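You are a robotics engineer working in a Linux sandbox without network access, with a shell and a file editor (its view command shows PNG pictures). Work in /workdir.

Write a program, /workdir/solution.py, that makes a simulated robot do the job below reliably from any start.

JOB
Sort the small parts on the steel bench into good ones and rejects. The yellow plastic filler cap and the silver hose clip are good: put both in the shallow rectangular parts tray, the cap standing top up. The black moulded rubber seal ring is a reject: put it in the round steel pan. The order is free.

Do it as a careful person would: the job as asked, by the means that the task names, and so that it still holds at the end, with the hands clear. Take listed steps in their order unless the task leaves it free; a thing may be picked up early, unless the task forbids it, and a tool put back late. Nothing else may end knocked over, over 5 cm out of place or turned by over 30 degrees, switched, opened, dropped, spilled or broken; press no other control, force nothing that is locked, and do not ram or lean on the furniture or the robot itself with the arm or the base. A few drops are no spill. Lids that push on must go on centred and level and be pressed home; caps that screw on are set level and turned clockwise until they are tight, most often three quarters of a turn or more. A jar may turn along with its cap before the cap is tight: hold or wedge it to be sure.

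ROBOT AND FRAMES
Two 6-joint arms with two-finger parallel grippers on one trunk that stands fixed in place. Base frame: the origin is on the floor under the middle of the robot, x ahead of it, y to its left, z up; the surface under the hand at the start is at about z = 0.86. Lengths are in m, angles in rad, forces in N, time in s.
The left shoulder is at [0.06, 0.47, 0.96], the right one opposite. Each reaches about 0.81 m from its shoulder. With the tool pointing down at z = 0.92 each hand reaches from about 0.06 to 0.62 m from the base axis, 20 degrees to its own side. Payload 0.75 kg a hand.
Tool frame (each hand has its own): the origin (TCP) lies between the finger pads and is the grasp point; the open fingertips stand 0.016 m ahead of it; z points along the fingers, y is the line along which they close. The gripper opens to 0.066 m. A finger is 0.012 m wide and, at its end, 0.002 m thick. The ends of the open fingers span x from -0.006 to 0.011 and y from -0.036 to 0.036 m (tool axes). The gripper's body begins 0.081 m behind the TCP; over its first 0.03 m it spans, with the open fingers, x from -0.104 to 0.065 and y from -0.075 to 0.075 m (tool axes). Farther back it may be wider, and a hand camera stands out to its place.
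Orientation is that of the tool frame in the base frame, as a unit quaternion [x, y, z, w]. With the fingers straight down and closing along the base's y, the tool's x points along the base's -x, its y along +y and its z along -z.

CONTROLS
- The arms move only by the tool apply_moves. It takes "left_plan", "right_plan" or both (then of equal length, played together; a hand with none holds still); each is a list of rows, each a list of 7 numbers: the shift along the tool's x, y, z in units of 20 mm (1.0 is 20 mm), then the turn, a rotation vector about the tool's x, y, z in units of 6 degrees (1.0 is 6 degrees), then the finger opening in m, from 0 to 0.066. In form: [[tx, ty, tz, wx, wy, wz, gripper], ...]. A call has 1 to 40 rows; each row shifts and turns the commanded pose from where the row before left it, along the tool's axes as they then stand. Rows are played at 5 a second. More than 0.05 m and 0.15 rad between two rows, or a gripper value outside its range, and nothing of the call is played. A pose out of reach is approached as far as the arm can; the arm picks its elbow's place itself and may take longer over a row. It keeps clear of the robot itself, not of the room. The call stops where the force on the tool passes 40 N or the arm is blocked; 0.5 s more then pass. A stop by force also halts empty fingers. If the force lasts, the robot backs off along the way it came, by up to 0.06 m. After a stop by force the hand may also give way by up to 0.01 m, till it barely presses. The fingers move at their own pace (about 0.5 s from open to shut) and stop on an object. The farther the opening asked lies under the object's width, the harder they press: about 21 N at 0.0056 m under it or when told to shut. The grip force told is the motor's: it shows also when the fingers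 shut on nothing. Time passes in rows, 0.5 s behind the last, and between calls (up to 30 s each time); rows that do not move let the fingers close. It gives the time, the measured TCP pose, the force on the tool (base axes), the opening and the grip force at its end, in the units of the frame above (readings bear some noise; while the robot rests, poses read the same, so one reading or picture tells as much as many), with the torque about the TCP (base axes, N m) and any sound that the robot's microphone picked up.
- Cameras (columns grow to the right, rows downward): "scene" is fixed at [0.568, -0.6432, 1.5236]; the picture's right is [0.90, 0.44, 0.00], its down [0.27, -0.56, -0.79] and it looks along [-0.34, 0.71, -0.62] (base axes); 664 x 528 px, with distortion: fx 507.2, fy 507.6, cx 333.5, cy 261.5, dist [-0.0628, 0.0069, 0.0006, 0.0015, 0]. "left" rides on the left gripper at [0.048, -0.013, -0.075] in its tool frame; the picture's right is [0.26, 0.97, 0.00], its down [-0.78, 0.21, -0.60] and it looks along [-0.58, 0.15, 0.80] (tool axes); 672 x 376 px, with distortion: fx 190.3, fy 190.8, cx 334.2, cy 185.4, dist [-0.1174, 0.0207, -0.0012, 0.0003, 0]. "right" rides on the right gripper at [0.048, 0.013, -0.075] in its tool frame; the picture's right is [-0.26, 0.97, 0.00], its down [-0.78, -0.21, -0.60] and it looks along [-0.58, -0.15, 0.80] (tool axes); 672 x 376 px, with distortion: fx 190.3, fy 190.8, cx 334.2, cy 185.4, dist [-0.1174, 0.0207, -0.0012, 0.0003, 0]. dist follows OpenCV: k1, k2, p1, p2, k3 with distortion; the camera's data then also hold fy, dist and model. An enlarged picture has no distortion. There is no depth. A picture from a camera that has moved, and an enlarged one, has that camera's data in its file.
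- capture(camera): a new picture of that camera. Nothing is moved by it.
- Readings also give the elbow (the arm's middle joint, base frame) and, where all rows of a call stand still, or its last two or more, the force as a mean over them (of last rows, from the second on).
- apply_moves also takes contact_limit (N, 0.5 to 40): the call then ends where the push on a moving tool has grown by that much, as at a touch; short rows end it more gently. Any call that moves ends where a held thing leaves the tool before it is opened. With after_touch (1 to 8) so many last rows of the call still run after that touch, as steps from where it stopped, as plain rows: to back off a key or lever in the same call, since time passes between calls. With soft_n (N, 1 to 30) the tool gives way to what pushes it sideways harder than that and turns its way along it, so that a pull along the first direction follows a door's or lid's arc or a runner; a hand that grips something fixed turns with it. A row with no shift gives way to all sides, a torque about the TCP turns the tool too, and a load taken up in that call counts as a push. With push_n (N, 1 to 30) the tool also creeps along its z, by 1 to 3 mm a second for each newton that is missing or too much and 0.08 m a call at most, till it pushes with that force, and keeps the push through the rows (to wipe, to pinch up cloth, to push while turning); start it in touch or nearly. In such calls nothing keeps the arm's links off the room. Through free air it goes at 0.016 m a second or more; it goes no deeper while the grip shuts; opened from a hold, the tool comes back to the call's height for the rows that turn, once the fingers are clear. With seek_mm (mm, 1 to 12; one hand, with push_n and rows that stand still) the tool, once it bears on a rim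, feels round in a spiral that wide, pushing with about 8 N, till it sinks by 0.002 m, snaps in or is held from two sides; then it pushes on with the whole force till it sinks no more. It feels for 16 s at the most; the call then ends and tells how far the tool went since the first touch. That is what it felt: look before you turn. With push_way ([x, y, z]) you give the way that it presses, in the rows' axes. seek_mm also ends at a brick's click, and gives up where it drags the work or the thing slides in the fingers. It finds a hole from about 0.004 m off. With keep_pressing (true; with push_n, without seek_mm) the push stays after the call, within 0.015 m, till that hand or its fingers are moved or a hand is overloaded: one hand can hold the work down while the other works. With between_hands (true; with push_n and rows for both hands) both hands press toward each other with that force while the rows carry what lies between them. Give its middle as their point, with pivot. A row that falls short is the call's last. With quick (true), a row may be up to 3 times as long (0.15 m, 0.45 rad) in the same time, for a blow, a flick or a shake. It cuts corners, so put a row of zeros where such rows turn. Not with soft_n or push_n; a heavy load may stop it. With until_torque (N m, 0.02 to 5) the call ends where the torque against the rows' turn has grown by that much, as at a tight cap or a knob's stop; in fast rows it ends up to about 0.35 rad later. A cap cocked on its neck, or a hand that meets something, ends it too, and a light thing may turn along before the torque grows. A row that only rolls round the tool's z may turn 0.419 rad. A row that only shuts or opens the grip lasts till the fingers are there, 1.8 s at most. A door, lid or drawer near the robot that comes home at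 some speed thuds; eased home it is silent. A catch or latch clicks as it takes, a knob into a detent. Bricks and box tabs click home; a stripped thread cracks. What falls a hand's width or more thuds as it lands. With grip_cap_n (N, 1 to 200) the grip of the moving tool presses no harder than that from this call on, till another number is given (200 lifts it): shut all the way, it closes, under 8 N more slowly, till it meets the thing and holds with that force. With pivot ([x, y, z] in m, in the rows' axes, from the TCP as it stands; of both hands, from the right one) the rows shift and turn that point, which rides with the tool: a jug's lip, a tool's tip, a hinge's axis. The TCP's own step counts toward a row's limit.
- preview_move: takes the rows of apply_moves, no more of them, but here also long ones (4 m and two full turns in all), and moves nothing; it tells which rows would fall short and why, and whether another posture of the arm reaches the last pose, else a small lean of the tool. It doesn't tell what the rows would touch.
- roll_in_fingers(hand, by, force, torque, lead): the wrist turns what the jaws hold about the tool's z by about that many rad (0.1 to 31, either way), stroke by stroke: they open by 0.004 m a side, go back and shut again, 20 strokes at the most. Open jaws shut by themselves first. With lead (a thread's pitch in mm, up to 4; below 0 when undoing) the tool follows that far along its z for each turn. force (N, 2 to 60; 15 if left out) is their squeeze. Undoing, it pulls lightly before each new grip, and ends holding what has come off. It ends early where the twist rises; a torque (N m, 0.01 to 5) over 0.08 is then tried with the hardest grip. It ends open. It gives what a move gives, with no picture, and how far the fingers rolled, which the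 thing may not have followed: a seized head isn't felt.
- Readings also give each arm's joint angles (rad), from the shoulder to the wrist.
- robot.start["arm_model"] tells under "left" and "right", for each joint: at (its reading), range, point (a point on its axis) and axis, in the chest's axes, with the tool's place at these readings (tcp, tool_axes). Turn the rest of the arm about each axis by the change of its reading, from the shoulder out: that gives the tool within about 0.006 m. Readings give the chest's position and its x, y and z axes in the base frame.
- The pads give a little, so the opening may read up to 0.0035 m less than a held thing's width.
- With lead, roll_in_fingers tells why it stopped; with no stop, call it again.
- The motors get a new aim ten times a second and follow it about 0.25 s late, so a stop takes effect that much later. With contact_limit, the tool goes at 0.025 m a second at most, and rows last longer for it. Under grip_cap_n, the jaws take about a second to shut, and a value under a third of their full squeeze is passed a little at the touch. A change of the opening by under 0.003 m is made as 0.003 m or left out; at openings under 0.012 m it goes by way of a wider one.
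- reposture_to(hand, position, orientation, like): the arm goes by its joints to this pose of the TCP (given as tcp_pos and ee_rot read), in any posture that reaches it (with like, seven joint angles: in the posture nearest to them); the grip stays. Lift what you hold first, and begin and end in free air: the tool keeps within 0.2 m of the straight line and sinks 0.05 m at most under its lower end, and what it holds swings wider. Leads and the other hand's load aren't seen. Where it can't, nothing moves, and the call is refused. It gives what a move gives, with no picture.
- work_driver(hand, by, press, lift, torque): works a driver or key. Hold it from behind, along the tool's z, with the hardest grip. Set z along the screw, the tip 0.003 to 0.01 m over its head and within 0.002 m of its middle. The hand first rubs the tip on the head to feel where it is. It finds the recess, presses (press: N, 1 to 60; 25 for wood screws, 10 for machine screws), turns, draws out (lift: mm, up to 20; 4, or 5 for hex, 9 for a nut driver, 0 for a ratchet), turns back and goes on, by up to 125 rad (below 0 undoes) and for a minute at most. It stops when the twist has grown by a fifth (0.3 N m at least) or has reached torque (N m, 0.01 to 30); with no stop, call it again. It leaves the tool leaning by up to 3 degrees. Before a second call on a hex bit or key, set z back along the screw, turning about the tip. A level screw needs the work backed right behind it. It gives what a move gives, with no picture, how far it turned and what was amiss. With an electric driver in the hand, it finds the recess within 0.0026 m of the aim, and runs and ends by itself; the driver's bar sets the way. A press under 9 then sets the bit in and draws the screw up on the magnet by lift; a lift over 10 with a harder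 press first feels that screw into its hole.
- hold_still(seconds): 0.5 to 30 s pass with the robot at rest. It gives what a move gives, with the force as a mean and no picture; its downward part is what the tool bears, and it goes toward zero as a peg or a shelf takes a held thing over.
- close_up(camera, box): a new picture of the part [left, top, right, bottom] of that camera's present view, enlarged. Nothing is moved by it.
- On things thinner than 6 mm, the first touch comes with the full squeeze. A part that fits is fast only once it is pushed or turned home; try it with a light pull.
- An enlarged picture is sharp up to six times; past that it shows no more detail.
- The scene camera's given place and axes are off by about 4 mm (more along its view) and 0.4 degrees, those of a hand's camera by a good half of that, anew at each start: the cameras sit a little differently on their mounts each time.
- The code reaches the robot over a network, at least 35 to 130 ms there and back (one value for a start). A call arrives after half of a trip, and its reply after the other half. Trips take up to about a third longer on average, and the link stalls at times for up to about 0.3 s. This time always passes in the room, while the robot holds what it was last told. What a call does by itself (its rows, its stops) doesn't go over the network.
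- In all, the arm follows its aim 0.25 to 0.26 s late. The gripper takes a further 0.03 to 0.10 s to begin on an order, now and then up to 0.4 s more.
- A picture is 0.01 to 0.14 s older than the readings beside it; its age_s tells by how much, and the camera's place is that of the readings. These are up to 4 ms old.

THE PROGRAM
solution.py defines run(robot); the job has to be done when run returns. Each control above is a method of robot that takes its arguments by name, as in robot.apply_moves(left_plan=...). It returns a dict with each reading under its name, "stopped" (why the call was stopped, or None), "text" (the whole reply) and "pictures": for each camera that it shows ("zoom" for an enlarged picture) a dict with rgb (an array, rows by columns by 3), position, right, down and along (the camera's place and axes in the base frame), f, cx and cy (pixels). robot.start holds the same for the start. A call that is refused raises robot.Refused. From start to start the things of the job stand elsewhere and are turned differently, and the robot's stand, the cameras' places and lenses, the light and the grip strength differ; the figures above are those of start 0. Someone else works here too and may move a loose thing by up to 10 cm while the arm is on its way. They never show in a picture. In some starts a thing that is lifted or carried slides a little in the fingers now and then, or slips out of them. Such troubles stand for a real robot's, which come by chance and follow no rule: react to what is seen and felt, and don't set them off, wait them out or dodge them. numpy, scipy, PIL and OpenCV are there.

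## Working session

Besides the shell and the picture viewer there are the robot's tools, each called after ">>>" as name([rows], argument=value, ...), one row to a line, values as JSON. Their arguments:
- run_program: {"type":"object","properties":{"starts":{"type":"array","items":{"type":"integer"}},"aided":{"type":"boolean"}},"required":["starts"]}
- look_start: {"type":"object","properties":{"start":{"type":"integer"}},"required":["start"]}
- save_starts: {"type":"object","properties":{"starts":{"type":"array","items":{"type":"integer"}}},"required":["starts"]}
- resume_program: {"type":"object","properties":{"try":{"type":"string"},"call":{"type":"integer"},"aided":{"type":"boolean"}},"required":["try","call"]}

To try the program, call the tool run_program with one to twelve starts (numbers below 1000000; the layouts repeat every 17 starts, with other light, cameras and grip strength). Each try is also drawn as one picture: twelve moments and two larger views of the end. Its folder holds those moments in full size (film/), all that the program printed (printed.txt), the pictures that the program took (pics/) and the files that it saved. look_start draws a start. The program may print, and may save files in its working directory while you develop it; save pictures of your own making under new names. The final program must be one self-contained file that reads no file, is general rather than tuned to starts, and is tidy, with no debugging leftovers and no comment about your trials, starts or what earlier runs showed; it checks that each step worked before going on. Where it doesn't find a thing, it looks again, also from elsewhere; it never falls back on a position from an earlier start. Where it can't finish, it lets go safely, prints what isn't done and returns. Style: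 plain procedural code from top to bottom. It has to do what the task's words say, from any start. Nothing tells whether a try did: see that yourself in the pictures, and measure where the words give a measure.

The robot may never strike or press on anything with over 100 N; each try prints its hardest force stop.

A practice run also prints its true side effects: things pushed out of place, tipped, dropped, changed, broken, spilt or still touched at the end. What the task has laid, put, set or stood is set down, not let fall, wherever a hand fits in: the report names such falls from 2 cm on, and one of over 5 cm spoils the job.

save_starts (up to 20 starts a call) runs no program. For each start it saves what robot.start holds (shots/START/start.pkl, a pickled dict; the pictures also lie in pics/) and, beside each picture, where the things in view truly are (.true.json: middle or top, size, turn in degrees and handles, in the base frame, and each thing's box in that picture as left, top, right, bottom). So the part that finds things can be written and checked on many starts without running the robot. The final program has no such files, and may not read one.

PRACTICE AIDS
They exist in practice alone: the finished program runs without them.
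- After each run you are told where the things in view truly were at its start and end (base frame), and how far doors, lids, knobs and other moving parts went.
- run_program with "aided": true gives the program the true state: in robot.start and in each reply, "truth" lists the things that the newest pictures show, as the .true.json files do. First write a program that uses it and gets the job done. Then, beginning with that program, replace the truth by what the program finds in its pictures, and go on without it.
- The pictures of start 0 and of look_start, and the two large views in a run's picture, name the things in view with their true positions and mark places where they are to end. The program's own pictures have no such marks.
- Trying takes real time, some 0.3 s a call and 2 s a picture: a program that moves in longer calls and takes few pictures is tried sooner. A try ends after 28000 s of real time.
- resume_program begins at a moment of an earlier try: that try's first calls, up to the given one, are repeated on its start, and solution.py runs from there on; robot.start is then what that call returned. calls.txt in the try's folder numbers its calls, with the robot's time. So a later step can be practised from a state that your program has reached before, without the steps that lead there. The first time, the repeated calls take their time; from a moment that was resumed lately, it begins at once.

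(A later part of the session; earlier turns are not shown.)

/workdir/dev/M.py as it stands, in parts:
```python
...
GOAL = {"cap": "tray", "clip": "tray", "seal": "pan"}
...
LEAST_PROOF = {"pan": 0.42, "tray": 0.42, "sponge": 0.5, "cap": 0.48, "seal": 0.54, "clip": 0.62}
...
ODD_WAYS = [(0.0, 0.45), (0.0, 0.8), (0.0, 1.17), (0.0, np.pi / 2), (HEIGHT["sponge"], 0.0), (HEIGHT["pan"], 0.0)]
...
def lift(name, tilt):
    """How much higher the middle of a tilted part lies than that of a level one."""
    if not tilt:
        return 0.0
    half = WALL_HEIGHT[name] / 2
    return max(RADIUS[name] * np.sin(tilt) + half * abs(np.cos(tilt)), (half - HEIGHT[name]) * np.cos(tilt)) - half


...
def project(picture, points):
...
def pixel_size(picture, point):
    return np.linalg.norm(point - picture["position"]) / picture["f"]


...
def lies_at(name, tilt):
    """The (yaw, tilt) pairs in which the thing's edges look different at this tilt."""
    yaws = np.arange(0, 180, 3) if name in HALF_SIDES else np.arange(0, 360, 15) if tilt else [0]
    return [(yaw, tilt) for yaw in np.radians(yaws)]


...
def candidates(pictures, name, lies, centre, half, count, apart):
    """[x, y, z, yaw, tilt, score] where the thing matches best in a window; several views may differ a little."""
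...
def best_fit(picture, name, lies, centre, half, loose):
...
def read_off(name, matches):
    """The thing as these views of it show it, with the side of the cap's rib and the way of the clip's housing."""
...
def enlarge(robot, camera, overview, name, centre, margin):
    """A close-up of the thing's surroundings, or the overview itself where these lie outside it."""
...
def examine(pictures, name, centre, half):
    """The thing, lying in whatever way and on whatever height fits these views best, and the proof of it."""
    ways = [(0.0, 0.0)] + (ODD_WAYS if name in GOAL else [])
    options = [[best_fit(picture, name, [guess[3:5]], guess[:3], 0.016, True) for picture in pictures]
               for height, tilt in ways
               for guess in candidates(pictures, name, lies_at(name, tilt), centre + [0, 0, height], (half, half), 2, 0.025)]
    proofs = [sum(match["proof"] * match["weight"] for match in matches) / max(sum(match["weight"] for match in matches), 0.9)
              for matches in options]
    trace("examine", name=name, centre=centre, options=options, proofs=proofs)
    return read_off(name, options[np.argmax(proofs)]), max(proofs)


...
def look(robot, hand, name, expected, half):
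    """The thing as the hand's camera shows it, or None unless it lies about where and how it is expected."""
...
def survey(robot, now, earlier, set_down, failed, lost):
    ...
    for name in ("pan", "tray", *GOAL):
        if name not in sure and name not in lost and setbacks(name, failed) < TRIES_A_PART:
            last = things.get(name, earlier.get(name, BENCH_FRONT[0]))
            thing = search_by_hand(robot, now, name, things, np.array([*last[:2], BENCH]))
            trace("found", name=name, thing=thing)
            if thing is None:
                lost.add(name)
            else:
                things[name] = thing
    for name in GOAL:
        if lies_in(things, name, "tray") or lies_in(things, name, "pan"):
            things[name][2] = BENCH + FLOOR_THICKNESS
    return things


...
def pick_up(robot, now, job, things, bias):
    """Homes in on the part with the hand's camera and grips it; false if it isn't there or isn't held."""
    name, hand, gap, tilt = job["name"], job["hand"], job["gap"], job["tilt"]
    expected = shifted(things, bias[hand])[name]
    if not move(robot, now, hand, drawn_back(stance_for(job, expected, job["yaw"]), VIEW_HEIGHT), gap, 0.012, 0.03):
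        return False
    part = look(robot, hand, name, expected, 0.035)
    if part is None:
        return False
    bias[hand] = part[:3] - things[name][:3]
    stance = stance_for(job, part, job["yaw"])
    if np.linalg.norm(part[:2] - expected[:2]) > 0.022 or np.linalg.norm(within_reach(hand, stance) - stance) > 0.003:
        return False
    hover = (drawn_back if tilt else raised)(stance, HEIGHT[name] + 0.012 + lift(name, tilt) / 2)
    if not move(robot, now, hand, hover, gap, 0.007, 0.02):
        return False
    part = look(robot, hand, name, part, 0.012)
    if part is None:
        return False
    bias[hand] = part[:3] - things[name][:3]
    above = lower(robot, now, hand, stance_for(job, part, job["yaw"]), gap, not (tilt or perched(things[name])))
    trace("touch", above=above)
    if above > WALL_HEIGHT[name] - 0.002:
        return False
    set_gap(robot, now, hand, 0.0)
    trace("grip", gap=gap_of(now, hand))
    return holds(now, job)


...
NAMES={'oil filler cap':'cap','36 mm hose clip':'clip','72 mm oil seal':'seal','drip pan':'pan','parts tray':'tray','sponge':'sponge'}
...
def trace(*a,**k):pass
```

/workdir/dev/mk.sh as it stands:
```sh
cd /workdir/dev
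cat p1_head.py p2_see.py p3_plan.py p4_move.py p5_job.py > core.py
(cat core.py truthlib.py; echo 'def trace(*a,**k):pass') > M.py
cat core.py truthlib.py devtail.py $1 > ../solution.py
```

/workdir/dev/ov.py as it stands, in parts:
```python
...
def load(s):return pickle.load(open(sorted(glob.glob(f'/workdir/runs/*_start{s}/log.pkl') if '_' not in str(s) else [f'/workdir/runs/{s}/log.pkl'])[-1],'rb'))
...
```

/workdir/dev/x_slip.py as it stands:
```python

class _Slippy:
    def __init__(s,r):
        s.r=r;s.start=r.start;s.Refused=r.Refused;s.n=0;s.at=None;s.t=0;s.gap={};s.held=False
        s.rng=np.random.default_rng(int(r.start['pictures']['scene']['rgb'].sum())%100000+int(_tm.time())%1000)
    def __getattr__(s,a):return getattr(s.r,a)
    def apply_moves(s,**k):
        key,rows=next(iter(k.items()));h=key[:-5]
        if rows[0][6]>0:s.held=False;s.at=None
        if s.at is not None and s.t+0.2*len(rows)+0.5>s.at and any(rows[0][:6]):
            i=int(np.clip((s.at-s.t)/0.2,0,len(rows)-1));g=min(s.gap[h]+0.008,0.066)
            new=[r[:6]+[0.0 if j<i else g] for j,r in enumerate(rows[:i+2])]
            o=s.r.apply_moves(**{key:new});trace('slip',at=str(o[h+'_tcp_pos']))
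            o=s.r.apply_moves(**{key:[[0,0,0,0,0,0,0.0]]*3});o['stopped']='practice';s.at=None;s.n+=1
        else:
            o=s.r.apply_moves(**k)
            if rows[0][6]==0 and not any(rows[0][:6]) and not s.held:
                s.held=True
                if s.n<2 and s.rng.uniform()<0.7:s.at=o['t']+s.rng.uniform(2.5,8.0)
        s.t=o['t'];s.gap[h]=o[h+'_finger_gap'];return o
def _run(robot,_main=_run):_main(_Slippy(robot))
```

>>> run_program(starts=[500,501,502,503,504,505,506,507,508,509], aided=true)

```text
start 500: the program ran to its end; ended at 408 s after 311 calls; force stops 0; side effects: none; picture: runs/016_start500/film.png
truly, at the start (base frame, m): oil filler cap middle [0.43, -0.03, 0.873], turned -90.0 degrees; parts tray top [0.62, -0.03, 0.863], turned -90.0 degrees; 36 mm hose clip middle [0.469, -0.19, 0.866], turned 28.0 degrees; 72 mm oil seal middle [0.428, 0.082, 0.865], turned -127.0 degrees; drip pan middle [0.464, 0.28, 0.893], turned -90.0 degrees; combination spanner middle [0.63, 0.309, 0.864], turned -96.0 degrees; fitting bench bushes drawer middle [0.442, 0.06, 0.721], slid to 0.0 (shut 0.0, open 0.288); parts tray middle [0.62, -0.03, 0.875], turned -90.0 degrees; sponge middle [0.62, -0.2, 0.876]
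truly, at the end (base frame, m): oil filler cap middle [0.642, -0.042, 0.876], turned -89.0 degrees; parts tray top [0.62, -0.03, 0.863], turned -90.0 degrees; 36 mm hose clip middle [0.61, -0.092, 0.869], turned 9.0 degrees; 72 mm oil seal middle [0.475, 0.291, 0.869], turned -148.0 degrees; drip pan middle [0.464, 0.28, 0.893], turned -90.0 degrees
truly, parts that move: fitting bench bushes drawer slides from 0 (shut) to 288 (open) mm: 0 at the start, 0 to 0 on the way, 0 at the end; fitting bench springs drawer slides from 0 (shut) to 288 (open) mm: 0 at the start, 0 to 0 on the way, 0 at the end; valve spring retainer slides from 0 (shut) to 18 (open) mm: -0 at the start, -0 to -0 on the way, -0 at the end; fitting bench sockets drawer slides from 0 (shut) to 288 (open) mm: 0 at the start, 0 to 0 on the way, 0 at the end
Done: the cap and the clip are in the tray, the seal is in the pan.

start 501: the program ran to its end; ended at 245 s after 234 calls; force stops 0; side effects: none; picture: runs/016_start501/film.png
truly, at the start (base frame, m): oil filler cap middle [0.43, -0.08, 0.873], turned -90.0 degrees; parts tray top [0.62, -0.08, 0.863], turned -90.0 degrees; 36 mm hose clip middle [0.349, -0.125, 0.866], turned -111.0 degrees; 72 mm oil seal middle [0.397, 0.023, 0.865], turned 97.0 degrees; drip pan middle [0.449, 0.231, 0.893], turned 36.0 degrees; parts tray middle [0.62, -0.08, 0.875], turned -90.0 degrees; fitting bench bushes drawer middle [0.442, 0.01, 0.721], slid to 0.0 (shut 0.0, open 0.288); sponge middle [0.62, -0.25, 0.876]
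truly, at the end (base frame, m): oil filler cap middle [0.653, -0.102, 0.876], turned -101.0 degrees; parts tray top [0.62, -0.084, 0.863], turned -90.0 degrees; 36 mm hose clip middle [0.607, -0.142, 0.869], turned -174.0 degrees; 72 mm oil seal middle [0.456, 0.285, 0.869], turned 167.0 degrees; drip pan middle [0.456, 0.315, 0.893], turned 35.0 degrees
truly, parts that move: fitting bench bushes drawer slides from 0 (shut) to 288 (open) mm: 0 at the start, 0 to 0 on the way, 0 at the end; fitting bench sockets drawer slides from 0 (shut) to 288 (open) mm: 0 at the start, 0 to 0 on the way, 0 at the end; fitting bench springs drawer slides from 0 (shut) to 288 (open) mm: 0 at the start, 0 to 0 on the way, 0 at the end; valve spring retainer slides from 0 (shut) to 18 (open) mm: -0 at the start, -0 to -0 on the way, -0 at the end; fitting bench nuts drawer slides from 0 (shut) to 288 (open) mm: 0 at the start, 0 to 0 on the way, 0 at the end
Done: the cap and the clip are in the tray, the seal is in the pan.

start 502: the program ran to its end; ended at 317 s after 284 calls; force stops 0; side effects: none; picture: runs/016_start502/film.png
truly, at the start (base frame, m): oil filler cap middle [0.33, -0.08, 0.873], turned -90.0 degrees; parts tray top [0.52, -0.08, 0.863], turned -90.0 degrees; 36 mm hose clip middle [0.4, -0.271, 0.866], turned -158.0 degrees; 72 mm oil seal middle [0.35, 0.049, 0.865], turned 36.0 degrees; drip pan middle [0.4, 0.277, 0.893], turned -7.0 degrees; parts tray middle [0.52, -0.08, 0.875], turned -90.0 degrees; combination spanner middle [0.53, 0.259, 0.864], turned -96.0 degrees; sponge middle [0.52, -0.25, 0.876]; fitting bench bushes drawer middle [0.342, 0.01, 0.721], slid to 0.0 (shut 0.0, open 0.288)
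truly, at the end (base frame, m): oil filler cap middle [0.529, -0.116, 0.876], turned -124.0 degrees; parts tray top [0.52, -0.078, 0.863], turned -90.0 degrees; 36 mm hose clip middle [0.523, -0.018, 0.869], turned 172.0 degrees; 72 mm oil seal middle [0.401, 0.26, 0.869], turned 79.0 degrees; drip pan middle [0.4, 0.278, 0.893], turned -7.0 degrees; 62 mm ball bearing middle [0.59, 0.4, 0.869], turned -90.0 degrees
truly, parts that move: fitting bench bushes drawer slides from 0 (shut) to 288 (open) mm: 0 at the start, 0 to 0 on the way, 0 at the end; fitting bench sockets drawer slides from 0 (shut) to 288 (open) mm: 0 at the start, 0 to 0 on the way, 0 at the end; fitting bench springs drawer slides from 0 (shut) to 288 (open) mm: 0 at the start, 0 to 0 on the way, 0 at the end; valve spring retainer slides from 0 (shut) to 18 (open) mm: -0 at the start, -0 to -0 on the way, -0 at the end
Done: the cap and the clip are in the tray, the seal is in the pan.

start 503: the program ran to its end; ended at 605 s after 510 calls; force stops 0; side effects: none; picture: runs/016_start503/film.png
truly, at the start (base frame, m): oil filler cap middle [0.38, 0.07, 0.873], turned -90.0 degrees; parts tray top [0.57, 0.07, 0.863], turned -90.0 degrees; 36 mm hose clip middle [0.416, -0.062, 0.866], turned 83.0 degrees; 72 mm oil seal middle [0.428, 0.161, 0.865], turned 168.0 degrees; drip pan middle [0.429, 0.465, 0.893], turned -33.0 degrees; combination spanner middle [0.58, 0.409, 0.864], turned -96.0 degrees; parts tray middle [0.57, 0.07, 0.875], turned -90.0 degrees; fitting bench bushes drawer middle [0.392, 0.16, 0.721], slid to 0.0 (shut 0.0, open 0.288); wrench socket middle [0.7, 0.33, 0.879], turned -90.0 degrees
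truly, at the end (base frame, m): oil filler cap middle [0.545, 0.141, 0.876], turned 8.0 degrees; parts tray top [0.57, 0.089, 0.863], turned -88.0 degrees; 36 mm hose clip middle [0.586, 0.079, 0.869], turned 124.0 degrees; 72 mm oil seal middle [0.43, 0.442, 0.869], turned 177.0 degrees; drip pan middle [0.429, 0.465, 0.893], turned -33.0 degrees; combination spanner middle [0.58, 0.409, 0.864], turned -96.0 degrees
truly, parts that move: fitting bench bushes drawer slides from 0 (shut) to 288 (open) mm: 0 at the start, 0 to 0 on the way, 0 at the end; fitting bench springs drawer slides from 0 (shut) to 288 (open) mm: 0 at the start, 0 to 0 on the way, 0 at the end; valve spring retainer slides from 0 (shut) to 18 (open) mm: -0 at the start, -0 to -0 on the way, -0 at the end; spring tester ram slides from 0 (shut) to 36 (open) mm: -0 at the start, -0 to -0 on the way, -0 at the end
Done: the cap and the clip are in the tray, the seal is in the pan.

start 504: the program ran to its end; ended at 308 s after 282 calls; force stops 0; side effects: clip s17 tipped; picture: runs/016_start504/film.png
truly, at the start (base frame, m): oil filler cap middle [0.33, -0.08, 0.873], turned -90.0 degrees; parts tray top [0.52, -0.08, 0.863], turned -90.0 degrees; 36 mm hose clip middle [0.299, -0.197, 0.866], turned -131.0 degrees; 72 mm oil seal middle [0.344, 0.039, 0.865], turned -39.0 degrees; drip pan middle [0.371, 0.334, 0.893], turned 107.0 degrees; parts tray middle [0.52, -0.08, 0.875], turned -90.0 degrees; combination spanner middle [0.53, 0.259, 0.864], turned -96.0 degrees; sponge middle [0.52, -0.25, 0.876]; fitting bench bushes drawer middle [0.342, 0.01, 0.721], slid to 0.0 (shut 0.0, open 0.288); wrench socket middle [0.65, 0.18, 0.879], turned -90.0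 degrees
truly, at the end (base frame, m): oil filler cap middle [0.499, -0.13, 0.876], turned -149.0 degrees; parts tray top [0.519, -0.078, 0.863], turned -90.0 degrees; 36 mm hose clip middle [0.531, -0.065, 0.869], turned 72.0 degrees; 72 mm oil seal middle [0.375, 0.31, 0.869], turned -9.0 degrees; drip pan middle [0.37, 0.332, 0.893], turned 106.0 degrees; 62 mm ball bearing middle [0.59, 0.4, 0.869], turned -90.0 degrees
truly, parts that move: fitting bench bushes drawer slides from 0 (shut) to 288 (open) mm: 0 at the start, 0 to 0 on the way, 0 at the end; fitting bench sockets drawer slides from 0 (shut) to 288 (open) mm: 0 at the start, 0 to 0 on the way, 0 at the end; fitting bench springs drawer slides from 0 (shut) to 288 (open) mm: 0 at the start, 0 to 0 on the way, 0 at the end; valve spring retainer slides from 0 (shut) to 18 (open) mm: -0 at the start, -0 to -0 on the way, -0 at the end
Done: the cap and the clip are in the tray, the seal is in the pan.

start 505: the program ran to its end; ended at 447 s after 365 calls; force stops 0; side effects: none; picture: runs/016_start505/film.png
truly, at the start (base frame, m): oil filler cap middle [0.33, -0.08, 0.873], turned -90.0 degrees; parts tray top [0.52, -0.08, 0.863], turned -90.0 degrees; 36 mm hose clip middle [0.26, -0.138, 0.866], turned -65.0 degrees; 72 mm oil seal middle [0.31, 0.009, 0.865], turned -124.0 degrees; drip pan middle [0.311, 0.156, 0.893], turned -87.0 degrees; sponge middle [0.52, -0.25, 0.876]; parts tray middle [0.52, -0.08, 0.875], turned -90.0 degrees; combination spanner middle [0.53, 0.259, 0.864], turned -96.0 degrees; fitting bench bushes drawer middle [0.342, 0.01, 0.721], slid to 0.0 (shut 0.0, open 0.288)
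truly, at the end (base frame, m): oil filler cap middle [0.495, -0.127, 0.876], turned -89.0 degrees; parts tray top [0.521, -0.077, 0.863], turned -90.0 degrees; 36 mm hose clip middle [0.528, -0.066, 0.869], turned -125.0 degrees; 72 mm oil seal middle [0.33, 0.164, 0.869], turned -101.0 degrees; drip pan middle [0.313, 0.157, 0.893], turned -87.0 degrees; 62 mm ball bearing middle [0.59, 0.4, 0.869], turned -90.0 degrees
truly, parts that move: fitting bench bushes drawer slides from 0 (shut) to 288 (open) mm: 0 at the start, 0 to 0 on the way, 0 at the end; fitting bench sockets drawer slides from 0 (shut) to 288 (open) mm: 0 at the start, 0 to 0 on the way, 0 at the end; fitting bench springs drawer slides from 0 (shut) to 288 (open) mm: 0 at the start, 0 to 0 on the way, 0 at the end; valve spring retainer slides from 0 (shut) to 18 (open) mm: -0 at the start, -0 to -0 on the way, -0 at the end
Done: the cap and the clip are in the tray, the seal is in the pan.

start 506: the program ran to its end; ended at 270 s after 270 calls; force stops 0; side effects: head cap was dropped, not set down; oil filler cap was let fall 6 cm into its place; picture: runs/016_start506/film.png
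truly, at the start (base frame, m): oil filler cap middle [0.33, 0.07, 0.873], turned -90.0 degrees; parts tray top [0.52, 0.07, 0.863], turned -90.0 degrees; 36 mm hose clip middle [0.391, 0.092, 0.866], turned -176.0 degrees; 72 mm oil seal middle [0.29, 0.178, 0.865], turned 139.0 degrees; drip pan middle [0.354, 0.353, 0.893], turned 95.0 degrees; combination spanner middle [0.53, 0.409, 0.864], turned -96.0 degrees; parts tray middle [0.52, 0.07, 0.875], turned -90.0 degrees; wrench socket middle [0.65, 0.33, 0.879], turned -90.0 degrees; fitting bench bushes drawer middle [0.342, 0.16, 0.721], slid to 0.0 (shut 0.0, open 0.288); valve spring retainer middle [0.69, 0.44, 0.899], slid to -0.0 (shut 0.0, open 0.018); 62 mm ball bearing middle [0.59, 0.55, 0.869], turned -90.0 degrees; valve spring middle [0.69, 0.44, 0.874], turned -90.0 degrees
truly, at the end (base frame, m): oil filler cap middle [0.541, 0.036, 0.876], turned -74.0 degrees; parts tray top [0.515, 0.065, 0.863], turned -90.0 degrees; 36 mm hose clip middle [0.502, 0.117, 0.869], turned 170.0 degrees; 72 mm oil seal middle [0.354, 0.338, 0.869], turned 162.0 degrees; drip pan middle [0.354, 0.353, 0.893], turned 95.0 degrees; combination spanner middle [0.53, 0.409, 0.864], turned -96.0 degrees; 62 mm ball bearing middle [0.59, 0.55, 0.869], turned -90.0 degrees
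truly, parts that move: fitting bench bushes drawer slides from 0 (shut) to 288 (open) mm: 0 at the start, 0 to 0 on the way, 0 at the end; valve spring retainer slides from 0 (shut) to 18 (open) mm: -0 at the start, -0 to -0 on the way, -0 at the end; fitting bench springs drawer slides from 0 (shut) to 288 (open) mm: 0 at the start, 0 to 0 on the way, 0 at the end
Done: the cap and the clip are in the tray, the seal is in the pan.

start 507: the program ran to its end; ended at 331 s after 282 calls; force stops 0; side effects: seal s3 was dropped, not set down; 72 mm oil seal was let fall 6 cm into its place; picture: runs/016_start507/film.png
truly, at the start (base frame, m): oil filler cap middle [0.33, 0.07, 0.873], turned -90.0 degrees; parts tray top [0.52, 0.07, 0.863], turned -90.0 degrees; 36 mm hose clip middle [0.388, -0.087, 0.866], turned -111.0 degrees; 72 mm oil seal middle [0.355, 0.193, 0.865], turned 81.0 degrees; drip pan middle [0.359, 0.459, 0.893], turned 155.0 degrees; combination spanner middle [0.53, 0.409, 0.864], turned -96.0 degrees; wrench socket middle [0.65, 0.33, 0.879], turned -90.0 degrees; 62 mm ball bearing middle [0.59, 0.55, 0.869], turned -90.0 degrees; valve spring retainer middle [0.69, 0.44, 0.899], slid to -0.0 (shut 0.0, open 0.018); parts tray middle [0.52, 0.07, 0.875], turned -90.0 degrees; valve spring middle [0.69, 0.44, 0.874], turned -90.0 degrees; valve spring retainer middle [0.69, 0.51, 0.899], slid to -0.0 (shut 0.0, open 0.018); valve spring middle [0.69, 0.51, 0.874], turned -90.0 degrees; fitting bench bushes drawer middle [0.342, 0.16, 0.721], slid to 0.0 (shut 0.0, open 0.288)
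truly, at the end (base frame, m): oil filler cap middle [0.52, 0.148, 0.876], turned -119.0 degrees; parts tray top [0.516, 0.071, 0.863], turned -89.0 degrees; 36 mm hose clip middle [0.525, 0.075, 0.869], turned -175.0 degrees; 72 mm oil seal middle [0.38, 0.447, 0.869], turned 160.0 degrees; drip pan middle [0.381, 0.462, 0.893], turned 155.0 degrees; combination spanner middle [0.53, 0.409, 0.864], turned -96.0 degrees; 62 mm ball bearing middle [0.59, 0.55, 0.869], turned -90.0 degrees
truly, parts that move: valve spring retainer slides from 0 (shut) to 18 (open) mm: -0 at the start, -0 to -0 on the way, -0 at the end; fitting bench bushes drawer slides from 0 (shut) to 288 (open) mm: 0 at the start, 0 to 0 on the way, 0 at the end; fitting bench springs drawer slides from 0 (shut) to 288 (open) mm: 0 at the start, 0 to 0 on the way, 0 at the end
Done: the cap and the clip are in the tray, the seal is in the pan.

start 508: the program ran to its end; ended at 317 s after 254 calls; force stops 0; side effects: none; picture: runs/016_start508/film.png
truly, at the start (base frame, m): oil filler cap middle [0.33, -0.18, 0.873], turned -90.0 degrees; parts tray top [0.52, -0.18, 0.863], turned -90.0 degrees; 36 mm hose clip middle [0.395, -0.154, 0.866], turned 111.0 degrees; 72 mm oil seal middle [0.311, -0.092, 0.865], turned -48.0 degrees; drip pan middle [0.342, 0.232, 0.893], turned -165.0 degrees; sponge middle [0.52, -0.35, 0.876]; parts tray middle [0.52, -0.18, 0.875], turned -90.0 degrees; combination spanner middle [0.53, 0.159, 0.864], turned -96.0 degrees; fitting bench bushes drawer middle [0.342, -0.09, 0.721], slid to 0.0 (shut 0.0, open 0.288); wrench socket middle [0.65, 0.08, 0.879], turned -90.0 degrees
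truly, at the end (base frame, m): oil filler cap middle [0.549, -0.132, 0.876], turned 60.0 degrees; parts tray top [0.521, -0.185, 0.863], turned -90.0 degrees; 36 mm hose clip middle [0.526, -0.223, 0.869], turned 113.0 degrees; 72 mm oil seal middle [0.364, 0.24, 0.869], turned 22.0 degrees; drip pan middle [0.343, 0.231, 0.893], turned -165.0 degrees; sponge middle [0.52, -0.35, 0.876]
truly, parts that move: fitting bench bushes drawer slides from 0 (shut) to 288 (open) mm: 0 at the start, 0 to 0 on the way, 0 at the end; fitting bench sockets drawer slides from 0 (shut) to 288 (open) mm: 0 at the start, 0 to 0 on the way, 0 at the end; valve spring retainer slides from 0 (shut) to 18 (open) mm: -0 at the start, -0 to -0 on the way, -0 at the end
Done: the cap and the clip are in the tray, the seal is in the pan.

start 509: the program ran to its end; ended at 210 s after 217 calls; force stops 0; side effects: none; picture: runs/016_start509/film.png
truly, at the start (base frame, m): oil filler cap middle [0.33, -0.08, 0.873], turned -90.0 degrees; parts tray top [0.52, -0.08, 0.863], turned -90.0 degrees; 36 mm hose clip middle [0.352, -0.238, 0.866], turned 27.0 degrees; 72 mm oil seal middle [0.346, 0.016, 0.865], turned -27.0 degrees; drip pan middle [0.339, 0.286, 0.893], turned -35.0 degrees; sponge middle [0.52, -0.25, 0.876]; parts tray middle [0.52, -0.08, 0.875], turned -90.0 degrees; combination spanner middle [0.53, 0.259, 0.864], turned -96.0 degrees; fitting bench bushes drawer middle [0.342, 0.01, 0.721], slid to 0.0 (shut 0.0, open 0.288); wrench socket middle [0.65, 0.18, 0.879], turned -90.0 degrees
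truly, at the end (base frame, m): oil filler cap middle [0.548, -0.049, 0.876], turned -78.0 degrees; parts tray top [0.522, -0.08, 0.863], turned -89.0 degrees; 36 mm hose clip middle [0.524, -0.148, 0.869], turned 83.0 degrees; 72 mm oil seal middle [0.344, 0.28, 0.869], turned -24.0 degrees; drip pan middle [0.338, 0.292, 0.893], turned -35.0 degrees; 62 mm ball bearing middle [0.59, 0.4, 0.869], turned -90.0 degrees
truly, parts that move: fitting bench bushes drawer slides from 0 (shut) to 288 (open) mm: 0 at the start, 0 to 0 on the way, 0 at the end; fitting bench sockets drawer slides from 0 (shut) to 288 (open) mm: 0 at the start, 0 to 0 on the way, 0 at the end; valve spring retainer slides from 0 (shut) to 18 (open) mm: -0 at the start, -0 to -0 on the way, -0 at the end
Done: the cap and the clip are in the tray, the seal is in the pan.
```

```bash
cd /workdir; python dev/rep.py 016 | sed -E 's/(ex0\.[0-9]+ ){6,}/ex.. /g; s/RIB [^]]*\][^]]*\]//g'
```

```text
016_start500 
    @6.0 seal->pan l0 c0.9 .69(9,-17,1) .75 T2.1 G9.2 SLIP at=[0.4793, 0.2571, 0.9727] FFalse ex0.71 
  @80.2 FOUND seal [442,117]y0t0 true [([0.445,0.13,0.865],180)] 
    @80.2 seal->pan l0 c1.0 .71(-7,16,-1) .59 T1.8 G8.6 SLIP at=[0.4558, 0.1507, 0.969] FFalse ex0.71 
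  @151.2 FOUND seal [446,120]y0t0 true [([0.448,0.133,0.865],180)] 
    @151.2 seal->pan l0 c0.9 .66 .63 T5.3 G8.3 [LOST t169.6 +4s z0.924] FFalse 
    @177.2 clip->tray r30 c3.8 .90 .90 T2.4 G32.3 s.81 s.83 S9.1,32.3 .91 
    @230.1 cap->tray r45 c5.4 .94 .93 T0.4 G45.9 s.81 s.80 S0.1,45.9 .65 
    @280.7 seal->pan l0 c1.1 .51(8,-25,4) N 
    @297.9 seal->pan l0 c1.2 .76(10,-22,1) N ex0.71 
  @351.3 FOUND seal [435,109]y0t0 true [([0.438,0.123,0.865],180)] 
    @351.3 seal->pan l0 c1.4 .74(-12,18,1) .62 T2.5 G8.9 s.72 s.70 .64(14,-23,-4) S11.2,8.3 .80
016_start501 
    @6.1 seal->pan l5 c1.1 .78 .70 T0.5 G9.2 SLIP at=[0.4427, 0.156, 0.9799] FFalse 
    @37.3 seal->pan l0 c0.9 .87 .77 T0.2 G12.1 SLIP at=[0.4534, 0.2012, 0.9773] FFalse ex0.92 
  @105.3 FOUND seal [421,133]y-0t0 true [([0.43,0.145,0.865],0)] 
    @105.3 seal->pan l0 c1.0 .93 .85 T0.8 G11.4 s.62 s.62 .51(-3,-19,-2) S2.4,11.2 .67 
    @146.5 clip->tray r25 c2.4 .91 .91 T2.8 G32.6 s.67 s.66 S4.0,32.3 .91 
    @188.6 cap->tray r35 c3.5 .95 .90 T1.6 G46.6 s.72 s.76 S0.8,46.6 .58
016_start502 
    @6.2 clip->tray r10 c0.3 .88 .16(-9,11,15) N 
    @27.6 cap->tray r5 c0.4 .97 .96 T2.9 G45.5 SLIP at=[0.4418, -0.1292, 0.9551] FFalse ex0.85 
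  @102.2 FOUND cap [397,-113]y-135t26 true [([0.414,-0.107,0.873],0)] 
    @102.2 cap->bench r15-14 c2.5 .89(13,14,-15) .85 T4.1 G45.5 SLIP at=[0.3589, -0.0921, 0.8923] S12.0,26.4 FFalse ex0.96 
  @174.3 FOUND cap [346,-113]y-0t0 true [([0.361,-0.104,0.873],0)] 
    @174.3 cap->tray r15 c0.6 .96 .95 T2.1 G45.8 s.50 s.56(17,-5,0) S2.7,45.1 .96 
    @217.4 seal->pan l0 c0.9 .79 .70 T1.5 G8.6 s.69 s.70 .56 S7.5,8.4 .94 
    @265.2 clip->tray r30 c2.6 .90(-18,-1,1) .86 T5.8 G35.0 s.60 s.63 S-2.1,34.8 .88
016_start503 
    @3.6 seal->pan l0 c0.9 .58(5,-17,3) .74 T-0.4 G8.6 s.57 s.60 .56 S9.8,8.4 .90 
    @50.9 cap->tray l20 c1.5 .95 .04 N 
    @71.7 cap->tray l20 c1.7 .96 .96 T0.4 G46.0 SLIP at=[0.5627, 0.1238, 0.9422] FFalse ex0.87 
  @140.6 FOUND cap [580,156]y139t41 true [([0.578,0.168,0.876],0)] 
    @140.6 cap->bench l20-30 c13.8 .94(-9,15,-13) .75 T28.0 N 
    @168.7 clip->tray l25 c2.4 .55(10,-20,20) N 
    @187.5 clip->tray l25 c3.4 .56(10,-20,19) N ex0.96 
  @240.7 FOUND clip [424,-64]y81t0 true [([0.416,-0.062,0.866],0)] 
    @240.7 clip->tray l35 c3.7 .93(-19,-23,14) N 
    @255.4 clip->tray l30 c4.0 .88(28,5,7) N 
    @273.2 clip->tray l35 c6.0 .91 .90 T4.4 G42.2 [LOST t294.9 +2s z0.896] FFalse ex0.95 
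  @339.1 FOUND clip [424,-55]y78t0 true [([0.416,-0.054,0.866],0)] 
    @339.1 clip->tray l35 c6.8 .93(-20,-1,1) .91 T4.5 G42.0 [LOST t358.3 +4s z0.944] SLIP at=[0.4008, -0.0669, 0.9448] FFalse 
    @370.8 cap->tray l15 c7.2 .81(32,6,6) N 
    @387.8 cap->tray l40 c31.8 .60 .84 T20.3 N ex0.89 
  @446.6 FOUND cap [578,164]y139t42 true [([0.576,0.176,0.876],0)] 
    @446.6 cap->bench l15-30 c7.2 .96(-10,7,-15) .92 T12.5 G45.4 S-2.9,45.6 SURVEY[][('sponge', '-27', '17')] 
    @495.4 cap->tray l15 c0.7 .91(5,-25,15) N 
    @511.6 cap->tray l15 c1.5 .96 .96 T3.5 G46.0 s.74 s.58 S4.0,46.0 .79 
    @556.8 clip->tray l35 c3.5 .90 .88 T4.0 G32.8 s.69 s.55 S4.7,32.5 .65
016_start504 
    @6.2 clip->tray r10 c0.4 .90 .16 N 
    @28.6 cap->tray r5 c0.3 .94 .96 T6.8 G46.0 s.68 s.68 S4.4,45.3 .96 
    @76.1 seal->pan l0 c0.9 .69(-5,-16,5) .74 T-4.6 G11.5 s.77 s.78 .54 S0.6,11.5 .91 
    @129.4 clip->tray r25 c1.3 .91 .87 T7.4 G34.3 [LOST t156.5 +5s z0.947] SLIP at=[0.3941, -0.1473, 0.9478] FFalse ex0.93 
  @204.4 FOUND clip [358,-156]y-180t0 true [([0.365,-0.151,0.866],0)] 
    @204.4 clip->tray r25 c1.2 .89(20,-10,-8) N 
    @215.4 clip->tray r25 c1.9 .93(-20,-6,5) .89 T3.4 G34.3 SLIP at=[0.4601, -0.1166, 0.9491] FFalse 
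    @253.1 clip->tray r25 c2.0 .90 .90 T5.4 G33.1 s.66 s.67 S10.7,32.4 .94 SURVEY[][('tray', '5', '28')]
016_start505 
    @5.8 cap->tray r5 c0.4 .96 .96 T2.6 G45.2 SLIP at=[0.4797, -0.1179, 0.9516] FFalse ex0.91 
  @74.1 FOUND cap [527,-93]y35t23 true [([0.521,-0.102,0.877],152)] 
    @74.1 cap->bench r20+12 c1.8 .92 .83 T-2.0 G45.2 SLIP at=[0.3497, -0.1122, 0.9555] FFalse ex0.90 
  @141.8 FOUND cap [380,-114]y-143t156 true [([0.377,-0.126,0.874],152)] 
    @141.8 cap->bench r35-65 c20.5 .71 .69 T-1.1 G45.6 S-0.7,45.2 ex0.81  
  @219.9 FOUND cap [355,-106]y-79t85 true [([0.355,-0.12,0.884],90)] 
    @219.9 cap->bench r25-57 c2.5 .89 .89 T-2.7 G46.4 S-4.3,46.4 
    @264.5 cap->tray r5 c0.4 .96 .95 T2.8 G46.0 s.71 s.72 S2.6,46.0 .97 
    @319.4 seal->pan l0 c0.9 .80(18,12,-2) N 
    @337.8 seal->pan l0 c1.0 .79 .72 T2.2 G10.3 s.74 s.74 .48 S4.4,9.5 .87 
    @387.7 clip->tray r25 c1.4 .92 .92 T4.3 G32.3 s.64 s.73 S6.6,32.3 .92
016_start506 
    @3.5 clip->tray l10 c0.5 .91 .91 T2.1 G32.7 s.79 s.81 S4.5,32.4 .92 
    @50.2 seal->pan l0 c0.9 .82 .65 T0.7 G8.4 s.72 s.72 .44 S9.1,8.4 .90 
    @94.7 cap->tray l20 c1.1 .95 .95 T0.8 G46.2 s.79 s.78 SLIP at=[0.5361, 0.0608, 0.9218] S40.1,0.0 FFalse 
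    @131.9 cap->tray l25 c2.4 .96 .88 T1.5 G45.6 s.80 s.79 SLIP at=[0.5418, 0.0615, 0.9393] S59.9,0.0 FFalse ex0.95 
  @194.8 FOUND cap [541,65]y0t0 true [([0.541,0.06,0.876],0)] 
    @194.8 cap->tray l30 c2.7 .91 .84 T1.8 G46.5 [LOST t212.9 +3s z0.917] FFalse 
    @222.1 cap->tray l30 c2.9 .95 .95 T1.0 G46.2 s.81 s.81 S2.9,45.9 .94
016_start507 
    @3.2 cap->tray l10 c0.6 .96 .96 T0.4 G45.3 s.70 s.71 S1.5,45.3 .96 
    @51.5 seal->pan l0 c0.9 .84 .11 N 
    @73.6 seal->pan l0 c0.9 .68 .61 T1.6 G8.7 s.76 s.77 .51 SLIP at=[0.3617, 0.4764, 0.9567] S82.7,0.0 FFalse ex0.85 
  @144.7 FOUND seal [347,450]y-0t0 true [([0.353,0.446,0.869],0)] 
    @144.7 clip->tray l30 c2.6 .90 .89 T1.8 G41.8 s.68 s.66 S1.1,41.8 .70 ex0.94 
  @224.5 FOUND seal [351,452]y-0t0 true [([0.353,0.446,0.869],0)] 
    @224.5 seal->pan l0 c3.7 .75 .68 T-0.1 G11.8 SLIP at=[0.3867, 0.4497, 0.9722] FFalse ex0.92 
  @283.9 FOUND seal [356,448]y0t0 true [([0.358,0.445,0.869],0)] 
    @283.9 seal->pan l5 c2.2 .86 .70 T-0.1 G8.4 s.74 s.76 .52 S5.0,8.4 .91
016_start508 
    @5.4 cap->tray r5 c0.1 .96 .96 T0.6 G46.1 SLIP at=[0.4246, -0.1653, 0.9527] FFalse ex0.95 
  @77.7 FOUND cap [380,-190]y-120t22 true [([0.377,-0.182,0.881],21)] ex0.71 
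  @108.7 FOUND clip [400,-167]y114t0 true [([0.395,-0.154,0.866],0)] 
    @108.7 cap->bench r-10-11 c3.9 .97(4,15,3) .97 T-0.3 G45.8 SLIP at=[0.339, 0.0298, 0.9659] FFalse ex0.96 
  @173.9 FOUND cap [340,35]y0t0 true [([0.34,0.029,0.873],0)] 
    @173.9 cap->tray r20 c0.6 .95 .95 T1.4 G45.4 s.73 s.74 S-2.5,45.4 .89 
    @218.5 clip->tray r5 c0.8 .93 .94 T1.4 G44.2 s.71 s.71 S0.0,41.9 .92 
    @264.4 seal->pan l15 c2.3 .86 .68 T-1.1 G8.3 s.67 s.68 .45 S11.6,8.3 .90
016_start509 
    @6.1 cap->tray r15 c0.5 .96(-10,-20,-2) N 
    @23.4 clip->tray r5 c0.4 .93 .92 T0.6 G32.5 s.69 s.69 SLIP at=[0.5216, -0.161, 0.9234] S43.0,0.0 FFalse 
    @63.0 clip->tray r5 c0.8 .94 .93 T0.9 G32.3 s.67 s.66 S0.8,32.3 .91 
    @109.2 seal->pan l5 c0.9 .82 .69 T1.7 G9.2 s.57 s.56 .47 S5.3,9.0 .94 
    @157.0 cap->tray r25 c1.3 .95 .93 T1.3 G46.0 s.66 s.67 S-0.1,46.2 .62
```

```bash
cd /workdir/dev; cat t_ex.py; cat > t_opt.py <<'E'
from M import *
import pickle,sys
for a in sys.argv[1:]:
    run,t=a.split(':')
    for e in pickle.load(open(f'../runs/{run}/log.pkl','rb')):
        if e['tag']=='examine' and 0<=float(t)-e['t']<25:
            print(run,e['t'],e['name'],[(x['centre'],x['tilt']) for x in e['raw'] if NAMES.get(x['name'])==e['name'] and 'tilt' in x])
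            for i in np.argsort(e['proofs'])[::-1][:6]:
                ms=e['options'][i];ax=np.array([m['axes'][:,2] for m in ms]);mid=np.array([m['middle'] for m in ms])
                print('  ',i,'%.2f'%e['proofs'][i],'spread %.0f'%np.degrees(np.arccos(np.clip(np.abs(ax@ax.T),0,1)).max()),' '.join(f"{m['proof']:.2f} z{(m['middle'][2]-.86)*1000:.0f} y{np.degrees(np.arctan2(m['axes'][1,2],m['axes'][0,2])):.0f} t{np.degrees(np.arccos(m['axes'][2,2])):.0f} |" for m in ms))
E
python t_opt.py 016_start502:102.2 016_start503:140.6 016_start503:446.6 016_start505:74.1 016_start505:141.8 016_start508:77.7
```

```text
from ov import *
import M,time
from multiprocessing import Pool
cv2.setNumThreads(1)
D=pickle.load(open(sys.argv[1],'rb'))
def one(i):
    e=D[i];n=e['name'];t0=time.time();got={}
    M.trace=lambda tag,**k:got.update(k)
    th,p=examine(e['pics'],n,e['centre'],0.075);tr=e['true'];ms=got['options'][int(np.argmax(got['proofs']))]
    c=np.array(tr['centre']) if tr else e['T'][n][:3]
    inw=np.abs(c-e['centre'])[:2].max()<0.075;d=np.linalg.norm(th[:2]-c[:2])
    return f"{e['s']}:{e['t']} {n} {'IN ' if inw else 'out'} {'ok ' if d<0.025 else 'far'} p{p:.2f} z{th[2]*1000:.0f} y{np.degrees(th[3]):.0f} t{np.degrees(th[4]):.0f}/{tr['tilt'] if tr else '?'} 2nd{sorted(got['proofs'])[-2]:.2f} {got.get('yellow','')}{got.get('facings','')} {time.time()-t0:.0f}s",inw,d<0.025,p
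if __name__=='__main__':
    R=Pool(2).map(one,range(len(D)),1)
    for r in R:
        if r[1] or r[2] or r[3]>0.45:print(r[0])
016_start502 88.0 cap [([0.414, -0.107, 0.873], 0)]
   2 0.85 spread 4 0.85 z16 y-133 t21 | 0.83 z10 y-135 t25 | 0.88 z8 y-135 t26 |
   0 0.85 spread 1 0.70 z16 y-46 t1 | 0.94 z6 y-73 t1 | 0.91 z8 y14 t1 |
   1 0.84 spread 1 0.70 z16 y-46 t1 | 0.94 z6 y-73 t1 | 0.88 z7 y-14 t0 |
   4 0.77 spread 6 0.73 z20 y-152 t39 | 0.86 z9 y-153 t42 | 0.72 z13 y-154 t36 |
   10 0.77 spread 1 0.69 z21 y171 t1 | 0.68 z21 y-48 t0 | 0.94 z10 y36 t1 |
   7 0.62 spread 5 0.83 z18 y-31 t66 | 0.35 z21 y-29 t61 | 0.22 z13 y-30 t64 |
016_start503 126.6 cap [([0.578, 0.168, 0.876], 0)]
   4 0.87 spread 6 0.86 z12 y134 t46 | 0.97 z17 y139 t41 | 0.80 z14 y137 t45 |
   1 0.81 spread 0 0.85 z12 y151 t1 | 0.95 z16 y136 t1 | 0.64 z15 y143 t1 |
   0 0.80 spread 0 0.80 z13 y148 t1 | 0.95 z16 y136 t1 | 0.64 z15 y143 t1 |
   2 0.79 spread 13 0.82 z12 y-115 t30 | 0.85 z22 y-128 t24 | 0.71 z23 y-125 t18 |
   3 0.77 spread 8 0.71 z15 y106 t21 | 0.91 z13 y92 t27 | 0.70 z17 y96 t29 |
   6 0.77 spread 7 0.55 z39 y122 t63 | 0.95 z17 y123 t60 | 0.81 z16 y120 t66 |
016_start503 432.4 cap [([0.576, 0.176, 0.876], 0)]
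   4 0.89 spread 5 0.89 z12 y134 t45 | 0.96 z15 y139 t42 | 0.82 z16 y135 t45 |
   1 0.83 spread 1 0.87 z10 y147 t1 | 0.96 z15 y126 t1 | 0.66 z15 y167 t1 |
   0 0.81 spread 1 0.80 z12 y150 t1 | 0.96 z15 y125 t1 | 0.66 z17 y-175 t1 |
   2 0.79 spread 11 0.93 z11 y164 t17 | 0.95 z16 y147 t26 | 0.50 z12 y149 t26 |
   10 0.77 spread 1 0.71 z15 y60 t0 | 0.96 z18 y2 t0 | 0.62 z20 y-97 t1 |
   6 0.75 spread 11 0.57 z29 y123 t60 | 0.90 z16 y121 t58 | 0.79 z20 y120 t69 |
016_start505 59.6 cap [([0.521, -0.102, 0.877], 152)]
   2 0.91 spread 2 0.86 z15 y32 t24 | 1.00 z20 y35 t23 | 0.86 z19 y36 t23 |
   6 0.72 spread 21 0.83 z16 y-129 t77 | 0.88 z13 y-143 t82 | 0.46 z23 y-131 t65 |
   8 0.72 spread 16 0.75 z27 y51 t94 | 0.94 z21 y35 t93 | 0.34 z28 y45 t96 |
   3 0.55 spread 8 0.60 z18 y120 t19 | 0.55 z18 y117 t25 | 0.52 z10 y119 t27 |
   9 0.49 spread 6 0.70 z19 y-110 t86 | 0.29 z22 y-106 t86 | 0.26 z20 y-105 t89 |
   1 0.47 spread 0 0.38 z4 y81 t0 | 0.44 z3 y22 t0 | 0.60 z17 y77 t0 |
016_start505 128.5 cap [([0.377, -0.126, 0.874], 152)]
   2 0.90 spread 2 0.87 z16 y36 t26 | 0.98 z20 y37 t24 | 0.87 z23 y36 t24 |
   4 0.74 spread 4 0.82 z21 y43 t30 | 0.50 z17 y39 t27 | 0.87 z22 y45 t29 |
   3 0.74 spread 11 0.89 z13 y-32 t25 | 0.54 z17 y-28 t23 | 0.78 z21 y-7 t18 |
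   6 0.59 spread 8 0.14 z13 y-179 t65 | 0.41 z16 y-178 t65 | 0.86 z27 y174 t61 |
   10 0.57 spread 1 0.54 z21 y-152 t1 | 0.50 z28 y40 t0 | 0.65 z23 y-94 t1 |
   5 0.56 spread 5 0.55 z17 y56 t38 | 0.16 z19 y59 t39 | 0.79 z23 y57 t34 |
016_start508 63.6 cap [([0.377, -0.182, 0.881], 21)]
   2 0.95 spread 2 0.93 z18 y-124 t22 | 0.97 z18 y-120 t22 | 0.95 z27 y-120 t20 |
   0 0.85 spread 0 0.81 z17 y-5 t0 | 0.98 z16 y-93 t0 | 0.75 z24 y-125 t0 |
   10 0.82 spread 1 0.75 z21 y101 t1 | 0.98 z17 y-105 t0 | 0.72 z26 y-122 t0 |
   3 0.81 spread 8 0.69 z20 y130 t22 | 0.89 z15 y134 t24 | 0.85 z25 y134 t29 |
   5 0.78 spread 8 0.58 z12 y125 t39 | 0.90 z18 y125 t35 | 0.79 z13 y126 t42 |
   4 0.75 spread 6 0.48 z8 y135 t42 | 0.92 z18 y140 t37 | 0.75 z23 y137 t40 |
```

```bash
cd /workdir/dev; cat > t_flip.py <<'E'
from M import *
import pickle
from PIL import Image,ImageDraw
ims=[]
for run in ('016_start504','012_start305'):
  for e in pickle.load(open(f'../runs/{run}/log.pkl','rb')):
    if e['tag']=='look' and e['name']=='clip' and e['match']['proof']>0.8:
        tl=[x.get('tilt') for x in e['raw'] if NAMES.get(x['name'])=='clip']
        p=e['match']['picture'];uv=project(p,e['match']['middle']);r=0.034/pixel_size(p,e['match']['middle'])
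        im=Image.fromarray(p['rgb']).crop((int(uv[0]-r),int(uv[1]-r),int(uv[0]+r),int(uv[1]+r))).resize((300,300),Image.LANCZOS)
        ImageDraw.Draw(im).text((3,3),f"{run[-3:]} {e['t']} {tl}",fill='yellow');ims.append(im)
ims=ims[2:14]
o=Image.new('RGB',(1200,900))
for i,im in enumerate(ims):o.paste(im,(i%4*300,i//4*300))
o.save('/tmp/a.png')
E
python t_flip.py
```

```text
(no output)
```

View /tmp/a.png

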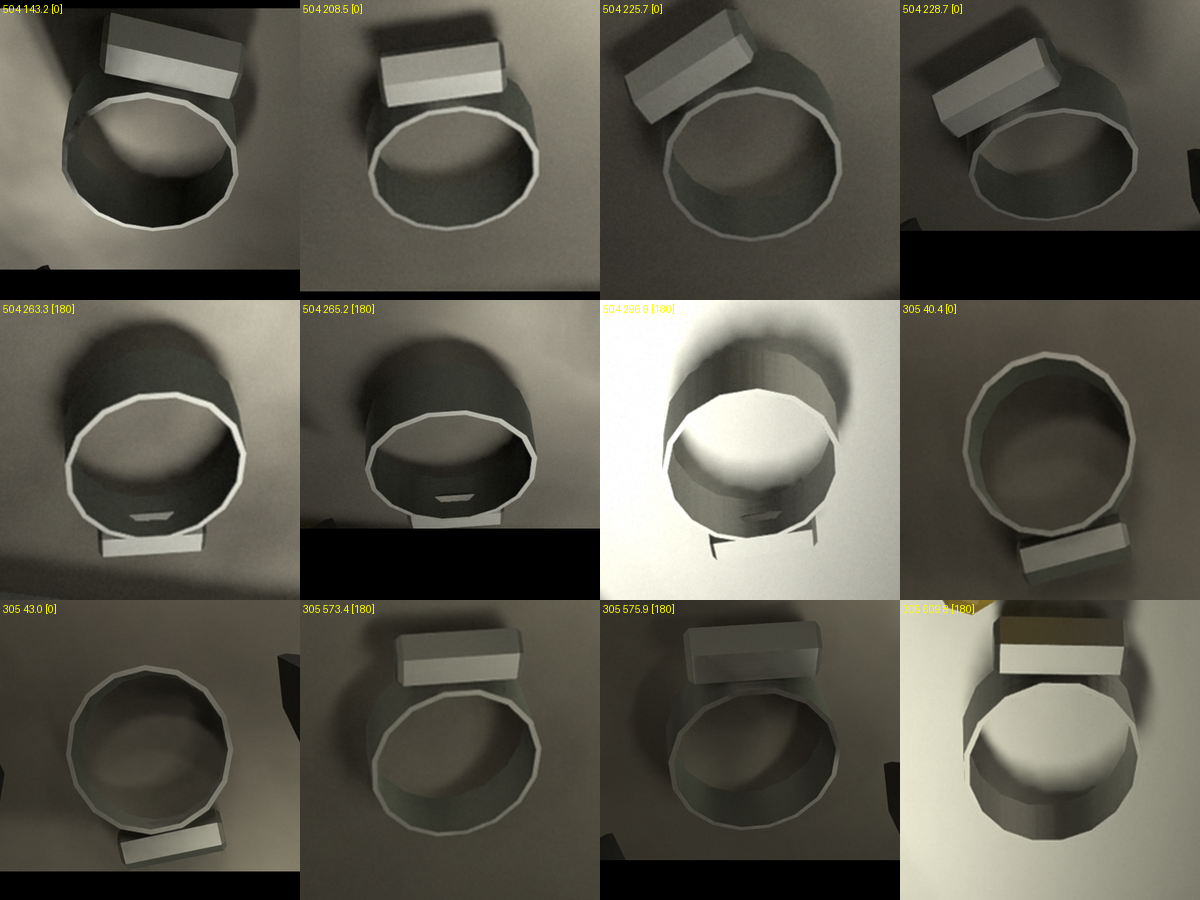

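```bash
cd /workdir/dev && python - <<'E'
def sub(f,a,b):
    s=open(f).read();assert s.count(a)==1,(f,a,s.count(a));open(f,'w').write(s.replace(a,b))
sub('p2_see.py','''    """The thing, lying in whatever way and on whatever height fits these views best, and the proof of it."""
    ways = [(0.0, 0.0)] + (ODD_WAYS if name in GOAL else [])
    options = [[best_fit(picture, name, [guess[3:5]], guess[:3], 0.016, True) for picture in pictures]
               for height, tilt in ways
               for guess in candidates(pictures, name, lies_at(name, tilt), centre + [0, 0, height], (half, half), 2, 0.025)]
    proofs = [sum(match["proof"] * match["weight"] for match in matches) / max(sum(match["weight"] for match in matches), 0.9)
              for matches in options]
    trace("examine", name=name, centre=centre, options=options, proofs=proofs)
    return read_off(name, options[np.argmax(proofs)]), max(proofs)
''','''    """The thing, lying in whatever way fits these views best, and the proof of it; lying level is the likeliest."""
    options, proofs, ranks = [], [], []
    for height, tilt in [(0.0, 0.0)] + (ODD_WAYS if name in GOAL else []):
        for guess in candidates(pictures, name, lies_at(name, tilt), centre + [0, 0, height], (half, half), 2, 0.025):
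            options.append([best_fit(picture, name, [guess[3:5]], guess[:3], 0.016, True) for picture in pictures])
            weights = np.array([match["weight"] for match in options[-1]])
            proofs.append(weights @ [match["proof"] for match in options[-1]] / max(weights.sum(), 0.9))
            ranks.append(proofs[-1] - (0.07 if height or tilt else 0.0))
    trace("examine", name=name, centre=centre, options=options, proofs=ranks)
    return read_off(name, options[np.argmax(ranks)]), proofs[np.argmax(ranks)]


def scene_place(robot, overview, name, thing):
    """The thing at the place where the scene camera shows it lying this way, else as it is."""
    picture = enlarge(robot, "scene", overview, name, thing[:3], 0.042 + lift(name, thing[4]))
    match = best_fit(picture, name, [thing[3:5]], thing[:3], 0.03, False)
    trace("look", camera="scene", name=name, guess=thing, match=match)
    return np.array([*match["middle"][:2], *thing[2:]]) if match["proof"] > LEAST_PROOF[name] else thing
''')
sub('p5_job.py','''            else:
                things[name] = thing
    for name in GOAL:''','''            else:
                things[name] = scene_place(robot, overview, name, thing)
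    for name in GOAL:''')
sub('p5_job.py','''    part = look(robot, hand, name, expected, 0.035)
    if part is None:
        return False
''','''    part = look(robot, hand, name, expected, 0.035)
    if part is None:
        bias[hand] = np.zeros(3)
        return False
''')
E
sh mk.sh x_slip.py
python - <<'E'
import pickle,glob,sys
sys.path.insert(0,'/workdir/dev')
from M import *
D=pickle.load(open('/workdir/dev/exam.pkl','rb'));print(len(D),D[0].keys())
for f in sorted(glob.glob('/workdir/runs/01[236]*/log.pkl')):
    for e in pickle.load(open(f,'rb')):
        if e['tag']=='examine':
            p=np.array(e['proofs']);r=p-0.07*(np.arange(len(p))>=2)
            if p.argmax()!=r.argmax() and p.max()>0.5:
                tr=[(x['centre'],x['tilt']) for x in e['raw'] if NAMES.get(x['name'])==e['name'] and 'tilt' in x]
                a,b=(read_off(e['name'],e['options'][i]) for i in (p.argmax(),r.argmax()))
                print(f.split('/')[3],e['t'],e['name'],tr,'%.2f t%.0f -> %.2f t%.0f'%(p.max(),np.degrees(a[4]),p[r.argmax()],np.degrees(b[4])),np.round(b[:2],3))
E
```

```text
65 dict_keys(['s', 't', 'name', 'centre', 'pics', 'true', 'T'])
016_start502 88.0 cap [([0.414, -0.107, 0.873], 0)] 0.85 t26 -> 0.85 t0 [ 0.398 -0.113]
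016_start503 126.6 cap [([0.578, 0.168, 0.876], 0)] 0.87 t41 -> 0.81 t0 [0.58  0.155]
016_start503 432.4 cap [([0.576, 0.176, 0.876], 0)] 0.89 t42 -> 0.83 t0 [0.578 0.163]
```

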